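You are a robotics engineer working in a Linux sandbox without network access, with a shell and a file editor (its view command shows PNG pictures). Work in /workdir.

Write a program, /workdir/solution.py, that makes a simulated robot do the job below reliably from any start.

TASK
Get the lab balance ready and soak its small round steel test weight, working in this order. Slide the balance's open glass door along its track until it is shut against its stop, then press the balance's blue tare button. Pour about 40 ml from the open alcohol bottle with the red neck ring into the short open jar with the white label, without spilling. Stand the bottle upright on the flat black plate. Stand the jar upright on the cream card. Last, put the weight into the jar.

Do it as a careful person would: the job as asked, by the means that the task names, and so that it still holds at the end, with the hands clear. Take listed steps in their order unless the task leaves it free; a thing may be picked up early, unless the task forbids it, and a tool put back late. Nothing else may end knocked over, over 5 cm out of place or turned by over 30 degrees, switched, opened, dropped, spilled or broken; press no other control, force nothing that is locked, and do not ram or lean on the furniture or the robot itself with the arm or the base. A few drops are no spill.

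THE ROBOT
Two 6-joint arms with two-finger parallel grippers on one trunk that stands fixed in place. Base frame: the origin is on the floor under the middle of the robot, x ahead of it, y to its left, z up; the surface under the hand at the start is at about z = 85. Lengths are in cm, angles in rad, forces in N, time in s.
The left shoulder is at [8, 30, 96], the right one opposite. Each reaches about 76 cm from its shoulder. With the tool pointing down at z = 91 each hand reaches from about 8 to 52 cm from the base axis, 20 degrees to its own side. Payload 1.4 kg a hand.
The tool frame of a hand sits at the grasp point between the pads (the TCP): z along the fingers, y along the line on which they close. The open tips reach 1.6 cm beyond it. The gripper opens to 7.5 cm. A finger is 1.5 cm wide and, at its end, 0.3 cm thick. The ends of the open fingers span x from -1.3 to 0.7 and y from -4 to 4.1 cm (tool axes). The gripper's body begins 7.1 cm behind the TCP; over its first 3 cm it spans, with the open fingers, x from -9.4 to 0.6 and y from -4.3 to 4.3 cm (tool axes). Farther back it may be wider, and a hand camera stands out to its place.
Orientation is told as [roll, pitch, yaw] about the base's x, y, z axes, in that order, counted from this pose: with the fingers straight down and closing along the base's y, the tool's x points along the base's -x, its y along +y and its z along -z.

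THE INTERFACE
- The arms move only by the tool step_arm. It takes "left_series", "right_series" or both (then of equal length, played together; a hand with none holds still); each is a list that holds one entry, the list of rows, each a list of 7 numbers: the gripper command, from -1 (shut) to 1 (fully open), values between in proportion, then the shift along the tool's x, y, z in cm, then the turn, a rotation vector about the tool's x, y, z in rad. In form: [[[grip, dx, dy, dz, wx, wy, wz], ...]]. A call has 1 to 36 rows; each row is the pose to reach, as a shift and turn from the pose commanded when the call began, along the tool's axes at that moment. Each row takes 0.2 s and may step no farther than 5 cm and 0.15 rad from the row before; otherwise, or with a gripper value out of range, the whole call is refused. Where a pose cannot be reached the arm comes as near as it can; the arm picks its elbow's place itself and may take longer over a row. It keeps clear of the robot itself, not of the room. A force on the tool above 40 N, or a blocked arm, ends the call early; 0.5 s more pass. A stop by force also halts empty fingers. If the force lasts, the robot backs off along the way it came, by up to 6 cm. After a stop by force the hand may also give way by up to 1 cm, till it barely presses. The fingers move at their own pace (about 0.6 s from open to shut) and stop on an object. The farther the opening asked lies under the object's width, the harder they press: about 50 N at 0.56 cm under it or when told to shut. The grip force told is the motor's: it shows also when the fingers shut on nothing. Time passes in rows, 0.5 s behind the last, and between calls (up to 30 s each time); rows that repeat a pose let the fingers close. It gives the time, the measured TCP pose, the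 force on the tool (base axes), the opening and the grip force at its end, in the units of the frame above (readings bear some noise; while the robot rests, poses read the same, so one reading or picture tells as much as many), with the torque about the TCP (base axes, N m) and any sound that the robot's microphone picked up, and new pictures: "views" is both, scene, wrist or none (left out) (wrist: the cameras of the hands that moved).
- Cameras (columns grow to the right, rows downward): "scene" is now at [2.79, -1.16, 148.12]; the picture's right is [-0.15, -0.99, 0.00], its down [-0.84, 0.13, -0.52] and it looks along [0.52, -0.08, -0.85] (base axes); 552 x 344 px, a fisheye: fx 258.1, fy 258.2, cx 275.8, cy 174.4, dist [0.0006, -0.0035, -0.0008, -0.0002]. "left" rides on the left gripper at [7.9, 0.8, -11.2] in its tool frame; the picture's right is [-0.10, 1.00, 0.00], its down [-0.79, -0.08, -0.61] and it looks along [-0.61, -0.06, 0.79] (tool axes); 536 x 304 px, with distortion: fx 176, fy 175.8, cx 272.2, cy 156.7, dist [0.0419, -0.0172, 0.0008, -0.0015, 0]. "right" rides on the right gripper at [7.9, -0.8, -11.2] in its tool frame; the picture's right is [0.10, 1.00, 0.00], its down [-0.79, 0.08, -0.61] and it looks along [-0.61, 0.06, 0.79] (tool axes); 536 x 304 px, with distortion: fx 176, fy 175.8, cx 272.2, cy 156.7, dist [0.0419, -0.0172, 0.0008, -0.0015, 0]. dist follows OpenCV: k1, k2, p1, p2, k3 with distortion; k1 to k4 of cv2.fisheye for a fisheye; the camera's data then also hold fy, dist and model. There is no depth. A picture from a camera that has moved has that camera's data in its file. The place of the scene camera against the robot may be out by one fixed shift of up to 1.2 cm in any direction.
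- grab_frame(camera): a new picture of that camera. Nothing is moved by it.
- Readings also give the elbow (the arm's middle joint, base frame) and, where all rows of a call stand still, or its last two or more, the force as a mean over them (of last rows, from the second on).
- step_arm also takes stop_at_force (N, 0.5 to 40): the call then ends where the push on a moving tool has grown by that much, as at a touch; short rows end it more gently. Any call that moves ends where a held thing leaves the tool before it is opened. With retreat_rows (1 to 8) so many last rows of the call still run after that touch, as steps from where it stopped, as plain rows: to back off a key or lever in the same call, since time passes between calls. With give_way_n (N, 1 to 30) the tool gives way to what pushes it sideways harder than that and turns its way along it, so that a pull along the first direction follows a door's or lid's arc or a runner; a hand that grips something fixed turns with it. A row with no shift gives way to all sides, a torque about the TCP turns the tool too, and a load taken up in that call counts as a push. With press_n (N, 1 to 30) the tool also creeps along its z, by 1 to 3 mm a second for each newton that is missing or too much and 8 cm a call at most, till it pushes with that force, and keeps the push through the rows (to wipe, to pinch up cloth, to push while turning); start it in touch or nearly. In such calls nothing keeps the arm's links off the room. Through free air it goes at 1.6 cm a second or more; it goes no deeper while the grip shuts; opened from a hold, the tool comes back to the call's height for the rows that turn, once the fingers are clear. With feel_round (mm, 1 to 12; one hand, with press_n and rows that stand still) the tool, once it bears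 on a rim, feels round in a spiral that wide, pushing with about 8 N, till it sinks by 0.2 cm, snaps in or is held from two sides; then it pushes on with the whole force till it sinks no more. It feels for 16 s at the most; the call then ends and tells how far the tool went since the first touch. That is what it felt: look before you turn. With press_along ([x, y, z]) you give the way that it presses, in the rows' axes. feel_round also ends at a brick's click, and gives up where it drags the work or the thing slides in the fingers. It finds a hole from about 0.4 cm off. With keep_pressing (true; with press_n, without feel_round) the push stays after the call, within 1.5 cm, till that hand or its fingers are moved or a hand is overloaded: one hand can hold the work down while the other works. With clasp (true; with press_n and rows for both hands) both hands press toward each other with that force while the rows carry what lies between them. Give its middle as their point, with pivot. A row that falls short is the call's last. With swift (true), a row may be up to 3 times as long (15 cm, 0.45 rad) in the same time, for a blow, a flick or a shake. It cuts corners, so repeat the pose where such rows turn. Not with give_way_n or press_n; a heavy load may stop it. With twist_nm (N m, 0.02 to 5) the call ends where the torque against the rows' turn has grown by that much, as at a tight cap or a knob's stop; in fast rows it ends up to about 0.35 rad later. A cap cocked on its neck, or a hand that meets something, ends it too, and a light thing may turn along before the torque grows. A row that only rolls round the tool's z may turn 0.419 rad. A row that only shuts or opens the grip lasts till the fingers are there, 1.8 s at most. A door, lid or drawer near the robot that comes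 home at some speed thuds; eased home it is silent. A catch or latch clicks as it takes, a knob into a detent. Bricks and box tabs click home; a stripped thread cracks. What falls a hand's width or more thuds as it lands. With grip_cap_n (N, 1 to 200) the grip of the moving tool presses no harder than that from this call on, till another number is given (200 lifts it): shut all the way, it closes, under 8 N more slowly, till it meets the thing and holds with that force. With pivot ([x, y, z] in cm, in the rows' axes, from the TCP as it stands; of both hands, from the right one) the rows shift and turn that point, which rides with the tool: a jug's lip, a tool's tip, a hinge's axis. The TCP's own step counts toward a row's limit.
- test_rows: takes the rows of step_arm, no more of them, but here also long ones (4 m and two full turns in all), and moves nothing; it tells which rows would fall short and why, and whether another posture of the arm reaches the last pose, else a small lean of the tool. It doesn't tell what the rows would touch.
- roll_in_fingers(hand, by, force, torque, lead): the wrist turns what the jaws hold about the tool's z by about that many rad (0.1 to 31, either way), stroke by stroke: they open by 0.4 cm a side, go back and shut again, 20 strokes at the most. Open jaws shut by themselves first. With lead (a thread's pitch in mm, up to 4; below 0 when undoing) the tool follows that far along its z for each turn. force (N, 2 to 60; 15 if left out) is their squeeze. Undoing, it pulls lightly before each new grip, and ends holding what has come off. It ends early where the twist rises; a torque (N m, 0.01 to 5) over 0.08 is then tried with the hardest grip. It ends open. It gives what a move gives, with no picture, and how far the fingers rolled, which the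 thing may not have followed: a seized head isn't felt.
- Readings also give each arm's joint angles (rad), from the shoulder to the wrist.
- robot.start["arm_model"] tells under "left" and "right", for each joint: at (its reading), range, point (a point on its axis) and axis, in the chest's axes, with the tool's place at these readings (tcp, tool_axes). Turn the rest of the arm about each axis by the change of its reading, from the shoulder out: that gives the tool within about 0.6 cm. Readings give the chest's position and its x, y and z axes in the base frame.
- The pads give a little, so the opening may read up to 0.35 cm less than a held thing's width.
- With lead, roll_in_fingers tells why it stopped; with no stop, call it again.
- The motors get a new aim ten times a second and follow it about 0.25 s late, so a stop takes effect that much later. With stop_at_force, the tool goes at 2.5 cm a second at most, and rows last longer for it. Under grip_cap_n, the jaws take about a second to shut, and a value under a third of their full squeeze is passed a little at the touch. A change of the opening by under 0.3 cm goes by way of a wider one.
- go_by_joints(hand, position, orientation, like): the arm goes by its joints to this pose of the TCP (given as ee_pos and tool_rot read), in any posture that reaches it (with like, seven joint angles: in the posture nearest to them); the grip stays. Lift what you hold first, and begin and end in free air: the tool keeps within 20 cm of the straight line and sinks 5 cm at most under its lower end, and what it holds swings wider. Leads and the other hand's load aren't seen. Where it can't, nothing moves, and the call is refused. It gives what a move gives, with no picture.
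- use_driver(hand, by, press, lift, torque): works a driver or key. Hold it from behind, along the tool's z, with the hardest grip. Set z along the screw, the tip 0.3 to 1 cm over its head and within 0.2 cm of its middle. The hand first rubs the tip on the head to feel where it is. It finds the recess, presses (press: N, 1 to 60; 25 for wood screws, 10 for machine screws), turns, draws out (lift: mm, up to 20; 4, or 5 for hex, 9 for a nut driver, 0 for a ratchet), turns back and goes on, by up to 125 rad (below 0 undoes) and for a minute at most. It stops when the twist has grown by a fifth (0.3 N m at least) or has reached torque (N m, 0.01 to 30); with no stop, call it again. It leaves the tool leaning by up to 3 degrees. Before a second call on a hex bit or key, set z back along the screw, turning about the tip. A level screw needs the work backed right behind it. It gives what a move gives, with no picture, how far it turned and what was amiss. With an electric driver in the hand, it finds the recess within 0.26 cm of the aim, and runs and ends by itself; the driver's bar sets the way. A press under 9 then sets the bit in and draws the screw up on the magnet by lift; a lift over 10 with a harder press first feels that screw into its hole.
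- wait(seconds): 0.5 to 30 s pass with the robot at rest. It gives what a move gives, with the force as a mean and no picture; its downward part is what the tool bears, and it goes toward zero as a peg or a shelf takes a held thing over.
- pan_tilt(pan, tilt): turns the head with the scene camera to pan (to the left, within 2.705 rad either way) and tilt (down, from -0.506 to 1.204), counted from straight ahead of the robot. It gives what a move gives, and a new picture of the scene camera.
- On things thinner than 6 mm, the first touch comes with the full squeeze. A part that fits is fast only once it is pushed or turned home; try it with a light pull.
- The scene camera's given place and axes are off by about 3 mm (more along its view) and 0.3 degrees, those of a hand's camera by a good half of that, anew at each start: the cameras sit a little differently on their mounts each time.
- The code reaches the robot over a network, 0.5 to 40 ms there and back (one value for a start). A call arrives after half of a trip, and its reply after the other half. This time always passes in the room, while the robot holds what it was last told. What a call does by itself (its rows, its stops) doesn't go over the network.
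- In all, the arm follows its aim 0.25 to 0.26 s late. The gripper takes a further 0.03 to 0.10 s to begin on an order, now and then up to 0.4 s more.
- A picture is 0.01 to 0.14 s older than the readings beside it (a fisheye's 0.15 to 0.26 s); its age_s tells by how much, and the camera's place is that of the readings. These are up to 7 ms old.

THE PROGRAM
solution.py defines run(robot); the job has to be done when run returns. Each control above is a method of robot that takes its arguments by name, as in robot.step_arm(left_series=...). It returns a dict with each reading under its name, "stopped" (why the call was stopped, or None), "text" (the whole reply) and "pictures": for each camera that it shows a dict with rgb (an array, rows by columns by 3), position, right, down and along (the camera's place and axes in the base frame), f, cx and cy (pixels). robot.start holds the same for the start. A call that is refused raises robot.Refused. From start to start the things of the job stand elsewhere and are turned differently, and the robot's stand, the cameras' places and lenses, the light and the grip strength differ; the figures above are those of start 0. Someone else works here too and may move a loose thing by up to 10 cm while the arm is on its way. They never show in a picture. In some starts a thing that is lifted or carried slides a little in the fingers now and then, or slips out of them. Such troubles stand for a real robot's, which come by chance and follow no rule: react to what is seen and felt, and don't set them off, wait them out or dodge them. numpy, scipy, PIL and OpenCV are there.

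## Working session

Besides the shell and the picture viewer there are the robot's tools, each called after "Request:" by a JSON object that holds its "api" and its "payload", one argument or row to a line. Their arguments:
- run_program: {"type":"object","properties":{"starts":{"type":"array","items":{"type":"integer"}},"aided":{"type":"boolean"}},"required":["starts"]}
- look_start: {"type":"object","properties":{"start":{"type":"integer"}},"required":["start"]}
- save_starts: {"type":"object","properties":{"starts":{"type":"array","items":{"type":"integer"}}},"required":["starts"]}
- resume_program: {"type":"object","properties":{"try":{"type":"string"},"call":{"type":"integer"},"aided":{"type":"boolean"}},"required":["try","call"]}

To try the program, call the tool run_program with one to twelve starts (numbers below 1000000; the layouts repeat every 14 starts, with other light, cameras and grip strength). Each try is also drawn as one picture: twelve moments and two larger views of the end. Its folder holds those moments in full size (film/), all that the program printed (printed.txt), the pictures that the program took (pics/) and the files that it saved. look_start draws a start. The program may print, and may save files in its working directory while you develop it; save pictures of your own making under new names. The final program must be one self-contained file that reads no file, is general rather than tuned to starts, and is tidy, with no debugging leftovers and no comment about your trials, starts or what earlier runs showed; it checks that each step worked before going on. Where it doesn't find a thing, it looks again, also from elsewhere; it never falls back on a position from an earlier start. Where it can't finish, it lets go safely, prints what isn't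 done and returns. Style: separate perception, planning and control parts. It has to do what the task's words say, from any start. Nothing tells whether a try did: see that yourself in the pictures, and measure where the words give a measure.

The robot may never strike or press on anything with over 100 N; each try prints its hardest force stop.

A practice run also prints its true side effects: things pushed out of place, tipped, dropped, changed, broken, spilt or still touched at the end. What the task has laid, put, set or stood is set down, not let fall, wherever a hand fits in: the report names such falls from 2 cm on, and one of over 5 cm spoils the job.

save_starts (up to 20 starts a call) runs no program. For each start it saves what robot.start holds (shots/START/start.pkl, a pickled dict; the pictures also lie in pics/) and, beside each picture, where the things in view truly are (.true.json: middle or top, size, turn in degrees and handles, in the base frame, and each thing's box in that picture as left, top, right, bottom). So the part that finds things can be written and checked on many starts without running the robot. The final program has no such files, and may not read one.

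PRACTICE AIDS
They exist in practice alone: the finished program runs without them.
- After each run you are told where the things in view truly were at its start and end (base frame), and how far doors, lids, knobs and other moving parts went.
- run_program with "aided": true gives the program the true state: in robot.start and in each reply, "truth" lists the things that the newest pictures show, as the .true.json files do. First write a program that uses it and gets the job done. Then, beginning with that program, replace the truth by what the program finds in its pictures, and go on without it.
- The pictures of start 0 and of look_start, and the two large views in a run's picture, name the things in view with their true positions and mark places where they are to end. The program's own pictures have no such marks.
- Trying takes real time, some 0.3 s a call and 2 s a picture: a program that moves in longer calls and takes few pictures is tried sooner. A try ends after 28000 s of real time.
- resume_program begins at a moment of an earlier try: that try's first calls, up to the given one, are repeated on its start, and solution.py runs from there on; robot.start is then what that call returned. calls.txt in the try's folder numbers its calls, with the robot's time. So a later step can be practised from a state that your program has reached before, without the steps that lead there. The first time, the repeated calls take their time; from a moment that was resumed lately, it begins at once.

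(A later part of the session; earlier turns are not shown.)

```bash
cd /workdir/runs; for r in 014_start11 019_start11 020_start14 021_start27 024_start17 028_start101; do echo == $r; grep -B2 -A4 -m1 "held thing left" $r/log.txt | sed -E 's/; the commanded.*//; s/\| (car|pla|jar|bot|wei)\[.*//' | cut -c1-170; done; echo == 117; awk '$1>=208 && $1<=222' 031_start117/log.txt | cut -c1-150
```

```text
== 014_start11
 56   align True [ 0.01 -0.01 -0.05] [0.03 0.23 0.03]
 59 pour/holding/_grip:1869 L bot+85 bal?85 bea+49 | d 0.04 0.0 | tilt 0.4 z 2.01 true 1 err [-0.01 -0.06  0.21] | 
 60 !! pour/travel stopped in row 17 (left hand): the held thing left the tool
 65   find bottle scene True [49.23  0.61 85.  ] [54.4  -3.24 85.  ] 0.0 [0.64 1.  ]
 66 pour/confirm S pla+80 car+93 bot+62 jar+67 wei+85 bal+91 bea+72 but+91 kno+80 
 66   TAKE bottle left 4.67 head -34.46 lean 68.0
 68 pour/holding/travel/confirm L fin+97 jar+61 car+97 bot+64 pla+87 bal+87 bea+49 | d 0.08 0.1 
== 019_start11
251 soak/holding/_grip:2006/align/confirm L fin+96 wei+83 jar+55 car+97 bal?88 | d 0.03 0.0 
251   align True [ 0.03 -0.04  0.04] [-0.26 -0.08 -0.09]
254 !! stand_down/withdraw/travel stopped in row 1 (left hand): the held thing left the tool
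== 020_start14
151 soak/holding/_grip:2012 L wei+82 car+96 bal?85 but+88 kno+98 | d 0.05 0.0 | tilt 0.7 z 1.78 true 1 err [ 0.13  0.22 -0.02] 
153 soak/_dip:2238/travel/confirm L wei+81 car+97 jar+56 bot?81 | d 0.10 0.1 | tilt 0.2 z 2.42 true 1 err [0.22 0.13 0.02] 
154 !! soak/_dip:2238/travel stopped in row 10 (left hand): the held thing left the tool
158   find weight scene True [42.97 18.02 85.  ] [40.75 19.99 86.2 ] 1.2 [0.69 1.  ]
161 soak/holding/inspect_weight L fin+96 wei+61 jar+56 car+92 pla+88 bot+76 bal?86 bea+75 | d 0.14 0.1 
161   find weight left True [41.03 20.33 86.2 ] [42.64 22.42 86.2 ] 1.2 [0.76 1.  ]
161   INSPECT True [ 41.77  21.19 234.59] [([41.5, 20.9, 86.2], 145.0, 90)]
== 021_start27
138 soak/holding/_grip:2015/align/confirm R fin+95 wei+74 | d 0.02 0.0 
138   align True [0.1  0.07 0.04] [ 0.3  -0.13  0.12]
141 !! recover stopped in row 3 (right hand): the held thing left the tool
145   find weight scene False [ 63.5  -10.25  85.  ]   [0.75 1.  ]
145   find weight scene False [ 63.5  -10.25  85.  ]   [0.75 1.  ]
146   find weight scene False [ 63.5  -10.25  85.  ]   [0.75 1.  ]
146   find weight scene False [ 63.5  -10.25  85.  ]   [0.75 1.  ]
== 024_start17
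 21 holding/_grip:2016/align/confirm L fin+95 wei+88 jar+55 bal?84 | d 0.10 0.1 
 21   align True [ 0.04  0.06 -0.14] [-0.09 -0.09 -0.07]
 23 !! holding/_grip:2021 stopped in row 5 (left hand): the held thing left the tool
 27   find weight scene True [44.46 37.29 85.  ] [43.96 37.15 85.  ] 0.0 [0.81 1.  ]
 30 holding/inspect_weight L fin+92 wei!07 jar+57 car?97 bal+90 but+84 kno+91 | d 0.04 0.1 
 30   find weight left True [43.95 37.14 85.  ] [49.42 36.05 85.  ] 0.0 [0.84 1.  ]
 30   INSPECT False [49.42 36.05 -0.71] [([48.9, 35.9, 86.8], -105.0, 0)]
== 028_start101
 75   align True [-0.02 -0.07 -0.04] [-0.07 -0.02 -0.06]
 78 pour/holding/_grip:2036 L bot+78 pla+92 bal+92 bea+73 | d 0.15 0.1 | tilt 1.0 z 1.53
 79 !! pour/travel stopped in row 11 (left hand): the held thing left the tool
 83   find bottle scene True [40.07  0.73 85.  ] [44.66 -3.17 85.  ] 0.0 [0.57 1.  ]
 84 pour/confirm S bot+58 car+90 jar+61 pla+80 wei+83 bal+90 bea+66 but+92 kno+66
 84   TAKE bottle left 4.67 head -40.65 lean 68.0
 87 pour/holding/travel/confirm L fin+97 jar+61 car+92 bot+64 pla+90 bal+80 bea+72 | d 0.09 0.1
== 117
209 soak/holding/_grip:2074/align/confirm L fin+93 wei+85 car+93 jar+60 bal+76 pla+91 bot+77 but+81 | d 0.15 0.1
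209   align True [0.01 0.   0.23] [-0.06  0.25 -0.36]
212 soak/holding/_grip:2077/align/confirm L fin+96 wei+82 car+91 jar+67 bal+67 pla+89 bot+76 but+82 | d 0.05 0.0
212   align True [ 0.12  0.05 -0.05] [ 0.07 -0.21  0.  ]
215 soak/holding/_grip:2077/align/confirm L fin+92 wei+76 jar+55 car+91 bal?90 pla+93 bot?75 | d 0.08 0.0
215   align True [ 0.04  0.05 -0.09] [ 0.    0.09 -0.09]
220 soak/holding/inspect_weight L fin+95 wei!32 jar+59 car+92 bal+75 pla+96 bot+75 but+83 | d 0.04 0.0
220   find weight left True [49.7  25.95 85.  ] [48.54 26.03 85.  ] 0.0 [0.91 1.  ]
220   INSPECT False [48.54 26.03 -1.62] []
220   TAKE weight left 4.8 head -5.32 lean 38.0
222 soak/holding/_grip:2074/align/confirm L fin+96 wei+85 jar+57 car+91 bal+74 pla+95 bot+73 but+81 | d 0.08 0.0
222   align True [-0.21 -0.01 -0.03] [-0.11 -0.1   0.05]
```

```bash
cd /workdir && ls && diff solution.py dev/final_034.py && echo same; wc -l src/*
```

```text
build.sh
dev
pics
runs
shots
solution.py
src
start0
tab.py
same
   200 src/0_base.py
    43 src/1a_camera.py
   124 src/1b_bodies.py
   168 src/1c_edges.py
    72 src/1d_belief.py
   175 src/1e_colours.py
   353 src/1f_scene.py
   186 src/2a_model.py
   351 src/2b_plan.py
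   141 src/3_control.py
   568 src/4_job.py
  2381 total
```

```bash
cd /workdir && cat src/2b_plan.py
```

```text
OPEN = 7.5
# How each thing is taken: the opening, the leans to try with what each costs, and the approach's length.
GRIPS = {
    "bottle": (OPEN, {68: 0.0, 62: 0.3, 74: 0.5}, 7.0),
    "jar": (OPEN, {50: 0.0, 58: 0.1, 61: 0.3, 40: 0.4, 66: 1.2}, 7.0),
    "weight": (5.0, {30: 0.0, 22: 0.2, 38: 0.1, 44: 0.3, 50: 0.6, 56: 1.2}, 4.5),
}
HEAD_PINCH, BODY_PINCH = np.array([0.15, 0.0, 1.2]), np.array([0.0, 0.0, 0.9])
KNOB_BY_FINGERS = np.array([-0.3, 0.0, 0.85])
CARRYING_HEIGHT = 2.2

Grasp = namedtuple("Grasp", "score side foot near pose")
Placing = namedtuple("Placing", "score heading")
Resting = namedtuple("Resting", "score spot R")
Reach = namedtuple("Reach", "score side R")


def grasp_pose(name, foot, heading, lean):
    R = aim(heading, lean)
    if name == "weight":
        return Pose(foot + UP * WEIGHT_HEAD - R @ HEAD_PINCH, R)
    height = max(6.8 if name == "bottle" else 4.6, 3.9 - (R @ CAMERA_STALK[-1][:3])[2])
    return Pose(foot + UP * height + 0.2 * compass(heading), R)


def side_grasp_pose(weight, turn, lean, cant):
    """The fingers round the body of the lying weight: leaning along its axis, and canted about it."""
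    axis = weight.R[:, 2]
    R = rot(axis * cant) @ aim(bearing(axis) + turn, lean)
    return Pose(weight.p + WEIGHT_MIDDLE * axis - R @ BODY_PINCH, R)


def near_look_pose(point, R):
    return Pose(point + 2 * UP - 7 * R[:, 2], R)


def backed_off(name, pose):
    """The pose from which the fingers slide round a thing, or to which they leave it."""
    fingers = pose.R[:, 2]
    return shifted(pose, -GRIPS[name][2] * (fingers if name == "weight" else unit(level(fingers)) - 0.1 * UP))


def behind_knob(balance, R, gap, out=0.0):
    """The pose in which the side of the shut fingers touches the back of the knob."""
    return Pose(balance.knob(gap) + balance.axes @ (-1.05, out, 0) - R @ KNOB_BY_FINGERS, R)


def over_button(balance, R, height):
    """The pose that has the leading corner of the shut fingertips this high over the button's middle."""
    normal = balance.axes @ Balance.PANEL_NORMAL
    corner = np.array([np.clip(-2.5 * R[:, 0] @ normal, -0.55, 0.55), 0, 1.55])
    return Pose(balance.place(Balance.BUTTON) + height * normal - R @ corner, R)


class Pour(namedtuple("Pour", "score heading way lift")):
    """Tipping the bottle along the level direction way, its lip ending lift above the jar's mouth."""

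    def pose(self, hold, jar, tilt):
        upright, degrees = hold.upright(self.heading), np.asarray(tilt) / DEG
        lip = hold.foot + SHAPES["bottle"].height * hold.axis + LIP_RADIUS * upright.T @ self.way
        back = np.interp(degrees, (0, 30, 55, 70), (8.0, 5.0, 1.8, 0.6))
        above = (np.interp(degrees, (0, 30, 55, 70, 78), (6.2, 6.2, 2.8, 0.7, 0))
                 + np.interp(degrees, (0, 55), (0, self.lift)))
        place = jar + UP * (SHAPES["jar"].height + above[..., None]) - self.way * back[..., None]
        R = rot(np.asarray(tilt)[..., None] * np.cross(UP, self.way)) @ upright
        return Pose(place - R @ lip, R)


class Dip(namedtuple("Dip", "score R")):
    """Lowering the held weight through the jar's mouth with these tool axes."""

    def poses(self, hold, jar):
        """The pose just above the mouth, and the deepest one at which the fingers can still let go."""
        depth, mouth = mouth_fit(hold, WIDTHS["weight"] + 0.3, self.R, MOUTH_RADIUS - 0.45)
        deep = Pose(jar + UP * SHAPES["jar"].height - mouth, self.R)
        return shifted(deep, UP * (depth + 1.5)), deep


def best_of(options):
    options = [option for option in options if option is not None]
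    return max(options, key=lambda option: option.score) if options else None


def parked(kinematics):
    """Where a hand waits: beside its shoulder, out of the other's way and of the head's view."""
    heading = 60 * DEG * np.sign(kinematics.base[1])
    return Pose(level(kinematics.base) + 24 * compass(heading) + UP * (BENCH + 16), aim(heading, 28 * DEG))


def sweep(kinematics, a, b):
    """A path from a to b that swings about the shoulder."""
    base = level(kinematics.base)
    first, turn = bearing(a.p - base), wrap(bearing(b.p - base) - bearing(a.p - base))
    back, radii = rot(-UP * turn), norm(level(np.array([a.p, b.p]) - base))
    straight = through(a, Pose(base + back @ (b.p - base), back @ b.R))
    s = np.linspace(0, 1, max(len(straight.p), int(abs(turn) * max(*radii, 20) / 1.5) + 2))
    radius = np.interp(s, (0, 1), radii)
    points = np.stack([base[0] + radius * np.cos(first + s * turn), base[1] + radius * np.sin(first + s * turn),
                       a.p[2] + s * (b.p[2] - a.p[2])], -1)
    return Pose(points, rot(s[:, None] * turn * UP) @ rot(s[:, None] * rotvec(back @ b.R @ a.R.T)) @ a.R)


def by_joints(kinematics, a, b):
    """A path from a to b on which all joints turn evenly."""
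    first, last = kinematics.joints(a), kinematics.joints(b)
    angles = np.linspace(first, last, int(abs(last - first).max() / 0.1) + 2)
    return through(a, *[kinematics.forward(q)[0] for q in angles[1:-1]], b)


class Planner:
    """Chooses hands, poses and paths that are in reach and clear of what the world holds."""

    def __init__(self, world):
        self.world, self.kinematics = world, world.kinematics

    def slack(self, side, path):
        return self.kinematics[side].posture(path, self.world.offsets[side])[0].min()

    def room(self, side, path, opening, hold=None, skip=()):
        """The room at each pose of a path, in cm; a joint near its end counts as little room."""
        balls = hand_balls(opening)
        if hold is not None:
            balls, skip = np.vstack([balls, hold.balls()]), skip + (hold.name,)
        slack, links = self.kinematics[side].posture(path, self.world.offsets[side])
        points = np.concatenate([path.p[:, None] + np.einsum("nij,kj->nki", path.R, balls[:, :3]), links], 1)
        radii = np.r_[balls[:, 3], np.full(links.shape[1], LINK_RADIUS)]
        known = np.minimum(self.world.distance(points, skip), points[..., 2] - BENCH + 1.0) - radii
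        # The clutter also holds the room that is merely hidden, so it may be grazed as a last resort.
        clutter = self.world.clutter.distance(points) - radii
        return np.minimum(np.minimum(known, np.maximum(clutter, 0.7 + 0.2 * clutter)).min(1), (slack - 0.03) * 25)

    def headings(self, side, point, span, step):
        """Headings round the straight one from the shoulder, each with its offset in degrees."""
        straight = self.kinematics[side].heading_to(point)
        return [(straight + offset * DEG, abs(offset)) for offset in range(-span, span + 1, step)]

    def lookouts(self, side, point):
        """Poses in free air from which the hand's camera looks over the bench toward a point."""
        base, straight = level(self.kinematics[side].base), self.kinematics[side].heading_to(point)
        for turn, reach, lean, height in ((0, 30, 28, 17), (-8, 36, 42, 20), (12, 27, 22, 15), (-18, 27, 32, 18),
                                          (6, 23, 15, 14), (20, 33, 38, 22)):
            heading = straight + turn * DEG
            pose = Pose(base + reach * compass(heading) + UP * (BENCH + height), aim(heading, lean * DEG))
            if self.room(side, through(pose, pose), OPEN).min() > 2.5:
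                yield pose

    def escape(self, side, start, opening, hold=None):
        """The end of the short straight move, backward or upward, that gains most room."""
        def worth(end):
            room = self.room(side, through(start, end, spacing=1.5), opening, hold)
            return room.min() + 0.3 * min(room[-1], 4)

        back = bearing(-start.R[:, 2])
        return max((shifted(start, 6 * unit(compass(back + turn * DEG) + rise * UP))
                    for rise, turn in product((0.2, 0.8, 5), (0, -35, 35, -70, 70))), key=worth)

    def _detour(self, side, pose, height, reach, style):
        base = level(self.kinematics[side].base)
        out = level(pose.p - base)
        far = base + unit(out) * min(norm(out), reach) + UP * max(pose.p[2], height)
        R = aim(bearing(out), 55 * DEG) if style == "straighten" else pose.R
        corner = level(far) + UP * pose.p[2] if style == "back" else level(pose.p) + UP * far[2]
        return [pose] + ([Pose(corner, pose.R)] if style in ("back", "up") else []) + [Pose(far, R)]

    def route(self, side, start, goal, opening, hold=None, lowest=0.0):
        """The cheapest path with room to spare, or None. A held thing stays upright, and low where it can."""
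        if hold is None:
            heights, styles = BENCH + np.array([0, 12, 17, 22]), ("slant", "up", "back", "straighten")
        else:
            under = (hold.balls()[:, :3] @ start.R[2]).min()
            heights, styles = BENCH - under + np.array([CARRYING_HEIGHT, 6, 12, 16]), ("up", "back")
        options = []
        for height, reach, first, last in product(heights, (99, 58, 50, 42, 34, 26), styles, styles):
            out = self._detour(side, start, max(height, lowest), reach, first)
            back = self._detour(side, goal, max(height, lowest), reach, last)[::-1]
            corners = np.array([pose.p for pose in out + back])
            cost = norm(np.diff(corners, axis=0)).sum() + 6 * ((first == "straighten") + (last == "straighten"))
            options.append((round(cost + (3 * height if hold else 0), 2), out, back))
        best, tried = (-np.inf, None), set()
        for cost, out, back in sorted(options, key=lambda option: option[0]):
            key = tuple(np.round([pose.p for pose in out + back], 1).ravel()) + (cost,)
            if key in tried:
                continue
            tried.add(key)
            middle = sweep(self.kinematics[side], out[-1], back[0])
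            if self.slack(side, middle) < 0.05 and (hold is None or hold.name == "weight"):
                middle = by_joints(self.kinematics[side], out[-1], back[0])
            parts = [through(*out), middle, through(*back)]
            path = Pose(np.concatenate([x.p for x in parts]), np.concatenate([x.R for x in parts]))
            room, gone = self.room(side, path, opening, hold), lengths_along(path)
            wanted = np.minimum(2.5, np.minimum(room[0] + 0.2 * gone, room[-1] + 0.2 * (gone[-1] - gone)) - 0.3)
            spare = (room - wanted).min()
            if spare >= 0:
                return path
            if spare > best[0] and room.min() > min(0.6, room[0] - 0.2, room[-1] - 0.2):
                best = (spare, path)
        return best[1]

    def door(self):
        """The hand and tool axes with which to push the door shut by its knob."""
        balance, options = self.world.balance, []
        for side, offset, lean in product(SIDES, range(-35, 36, 5), (70, 78, 86, 94)):
            R = aim(bearing(-balance.axes[:, 1]) + offset * DEG, lean * DEG)
            corners = (balance.gap + 1.5, 6), (balance.gap + 1.5, 0), (-2, 0), (0, 6)
            path = through(*[behind_knob(balance, R, gap, out) for gap, out in corners], spacing=3)
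            room = self.room(side, shifted(path, 1.5 * balance.axes[:, 1]), 3.0, skip=("knob",)).min()
            reach = (self.slack(side, shifted(path, -0.6 * balance.axes[:, 1])) - 0.03) * 25
            if min(room, reach) > 0.5:
                options.append(Reach(min(room, 1.5) + min(reach / 2, 3) - abs(offset) / 12 - abs(lean - 78) / 40,
                                     side, R))
        return best_of(options)

    def button(self):
        """The hand and tool axes with which to press the tare button with shut fingertips."""
        balance, options = self.world.balance, []
        normal = balance.axes @ Balance.PANEL_NORMAL
        for side in SIDES:
            for (heading, offset), lean, roll in product(self.headings(side, balance.place(Balance.BUTTON), 45, 15),
                                                         range(20, 71, 5), (0, -40, 40, -80, 80)):
                R = aim(heading, lean * DEG, roll * DEG)
                path = through(over_button(balance, R, 4), over_button(balance, R, 0), spacing=4)
                slack = self.slack(side, shifted(path, -1.5 * normal))
                if slack > 0.12:
                    room = self.room(side, shifted(path, 2 * normal), 0.0).min()
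                    around = self.room(side, path, 3.0, skip=("balance",)).min()
                    slant = np.arccos(-R[:, 2] @ normal) / DEG
                    if min(room, around) > 0.7:
                        options.append(Reach(min(room, 1.6) + min(around, 3) + min(slack * 6, 2) - slant / 20
                                             - abs(roll) / 80 - offset / 90, side, R))
        return best_of(options)

    def near_look(self, point):
        """The hand and tool axes with which to see a point on the bench from near by."""
        options = []
        for side, lean in product(SIDES, (40, 50, 58)):
            for heading, offset in self.headings(side, point, 45, 15):
                pose = near_look_pose(point, aim(heading, lean * DEG))
                room = self.room(side, through(pose, pose), OPEN).min()
                if room > 1:
                    options.append(Reach(min(room, 2.5) - offset / 60 - lean / 60
                                         - norm(point - self.kinematics[side].base) / 20, side, pose.R))
        return best_of(options)

    def _grasp(self, side, name, poses):
        """The best of these (pose, cost) for taking a thing."""
        options = []
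        for pose, cost in poses:
            path = through(backed_off(name, pose), pose, shifted(pose, 2.5 * UP), spacing=2.5)
            room = self.room(side, path, GRIPS[name][0], skip=(name,)).min()
            if room > 0.3:
                options.append(Grasp(min(room, 2.5) - cost, side, self.world.things[name].p, at(path, 0), pose))
        return best_of(options)

    def _grasps(self, side, name):
        """For each way of holding a thing, the best grasp by this hand and what that way costs."""
        thing = self.world.things[name]
        if lies(thing):
            for turn, lean in product((0, np.pi), range(-35, 56, 5)):
                yield self._grasp(side, name, [(side_grasp_pose(thing, turn, lean * DEG, cant * DEG), abs(cant) / 40)
                                               for cant in (0, -8, 8)]), 0.0
        else:
            for lean, cost in GRIPS[name][1].items():
                yield self._grasp(side, name, [(grasp_pose(name, thing.p, heading, lean * DEG), offset / 60)
                                               for heading, offset in self.headings(side, thing.p, 48, 8)]), cost

    def take(self, name, uses):
        """The best grasp of a thing after which each of uses(planner, side, hold) still has a plan."""
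        options = []
        for side in SIDES:
            for grasp, cost in self._grasps(side, name):
                if grasp is not None:
                    plans = [use(self, side, Hold.of(name, self.world.things[name], grasp.pose)) for use in uses]
                    if all(plans):
                        scores = [grasp.score] + [plan.score for plan in plans]
                        options.append(grasp._replace(score=min(scores) + np.mean(scores) - 2 * cost))
        return best_of(options)

    def righting(self, side, hold):
        """Where and how to set the held weight down so nearly upright that it comes to rest on its foot.

        If the hold does not allow that, it is laid down with its head toward the shoulder for a better one.
        """
        spots, base, options = self.world.free_spots("weight"), self.kinematics[side].base, []
        ways = 0.4 * norm(spots - self.world.things["weight"].p) + norm(spots - base)
        tilts = np.r_[-98:-81:8, -28:29:7, 82:99:8]
        for spot in spots[np.argsort(ways)[:3]]:
            uprights = [hold.upright(heading) for heading, _ in self.headings(side, spot, 105, 15)]
            poses = hold.over(spot, np.vstack([rot(np.outer(tilts * DEG, R[:, 1])) @ R for R in uprights]))
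            rooms = np.minimum(*(self.room(side, shifted(poses, lift * UP), GRIPS["weight"][0], skip=("weight",))
                                 for lift in (0, 4)))
            axes = poses.R @ hold.axis
            costs = np.where(axes[:, 2] > 0.5, 11 * (1 - axes[:, 2]),
                             4 + 2 * axes @ unit(level(spot - base)) + 3 * abs(axes[:, 2]))
            options += [Resting(min(room, 2) - cost, spot, R)
                        for room, cost, R in zip(rooms, costs, poses.R) if room > 0.8]
        return best_of(options)

    def fetching(self, side, hold):
        """Where and how to stand the held thing so that it is within easier reach of both hands."""
        spots = self.world.free_spots(hold.name)
        farther = np.max([norm(spots - kinematics.base) for kinematics in self.kinematics.values()], 0)
        for spot in spots[np.argsort(farther)[:12]]:
            plan = self._standing(side, hold, spot)
            if plan is not None:
                return Resting(plan.score, spot, hold.upright(plan.heading))
        return None

    def placing(self, side, hold):
        """How this hand can stand the held thing on its support."""
        return self._standing(side, hold, self.world.top(SUPPORTS[hold.name]))

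    def _standing(self, side, hold, foot):
        """The best heading for this hand to stand the held thing on a point and leave it."""
        options = []
        for heading, offset in self.headings(side, foot, 48, 8):
            pose = hold.standing(foot, heading)
            path = through(shifted(pose, 2 * UP), pose, backed_off(hold.name, pose), spacing=2.5)
            room = min(self.room(side, path, GRIPS[hold.name][0], skip=(hold.name,)).min(),
                       self.room(side, at(path, slice(1)), GRIPS[hold.name][0], hold).min() + 0.5)
            if room > 0.3:
                options.append(Placing(min(room, 2.5) - offset / 60, heading))
        return best_of(options)

    def dipping(self, side, hold):
        """The best way for this hand to lower the held weight into the jar."""
        jar, options = self.world.things["jar"].p, []
        for heading, offset in self.headings(side, jar, 40, 8):
            dip = Dip(0, hold.upright(heading))
            room = self.room(side, through(*dip.poses(hold, jar), spacing=3.5), 3.0, hold, skip=("jar",)).min()
            if room > 0.3:
                options.append(dip._replace(score=min(room, 2.5) - offset / 60))
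        return best_of(options)

    def pour(self, side, hold):
        """The best way to tip the held bottle over the jar, with the stream clear of the fingers."""
        jar, tilts, options = self.world.things["jar"].p, np.array([0, 15, 30, 45, 55, 65, 72, 80, 86]) * DEG, []
        for (heading, offset), turn, forward in product(self.headings(side, jar, 75, 15), (-1, 1), (25, 35, 45)):
            for lift in (1.8, 2.3, 2.8, 3.3, 3.8):
                plan = Pour(0, heading, compass(heading + turn * (90 - forward) * DEG), lift)
                path = plan.pose(hold, jar, tilts)
                slack = self.slack(side, path)
                if slack < 0.12:
                    break
                if self.room(side, path, 6.2, hold).min() > 0.8:
                    room = self.room(side, path, 6.2, hold, skip=("jar",)).min()
                    options.append(plan._replace(score=min(room, 2.5) + min(slack * 4, 1.2) - 1.2 - offset / 150
                                                 - (lift - 1.8) / 2 - max(0, 40 - forward) / 25))
                    break
        return best_of(options)
```

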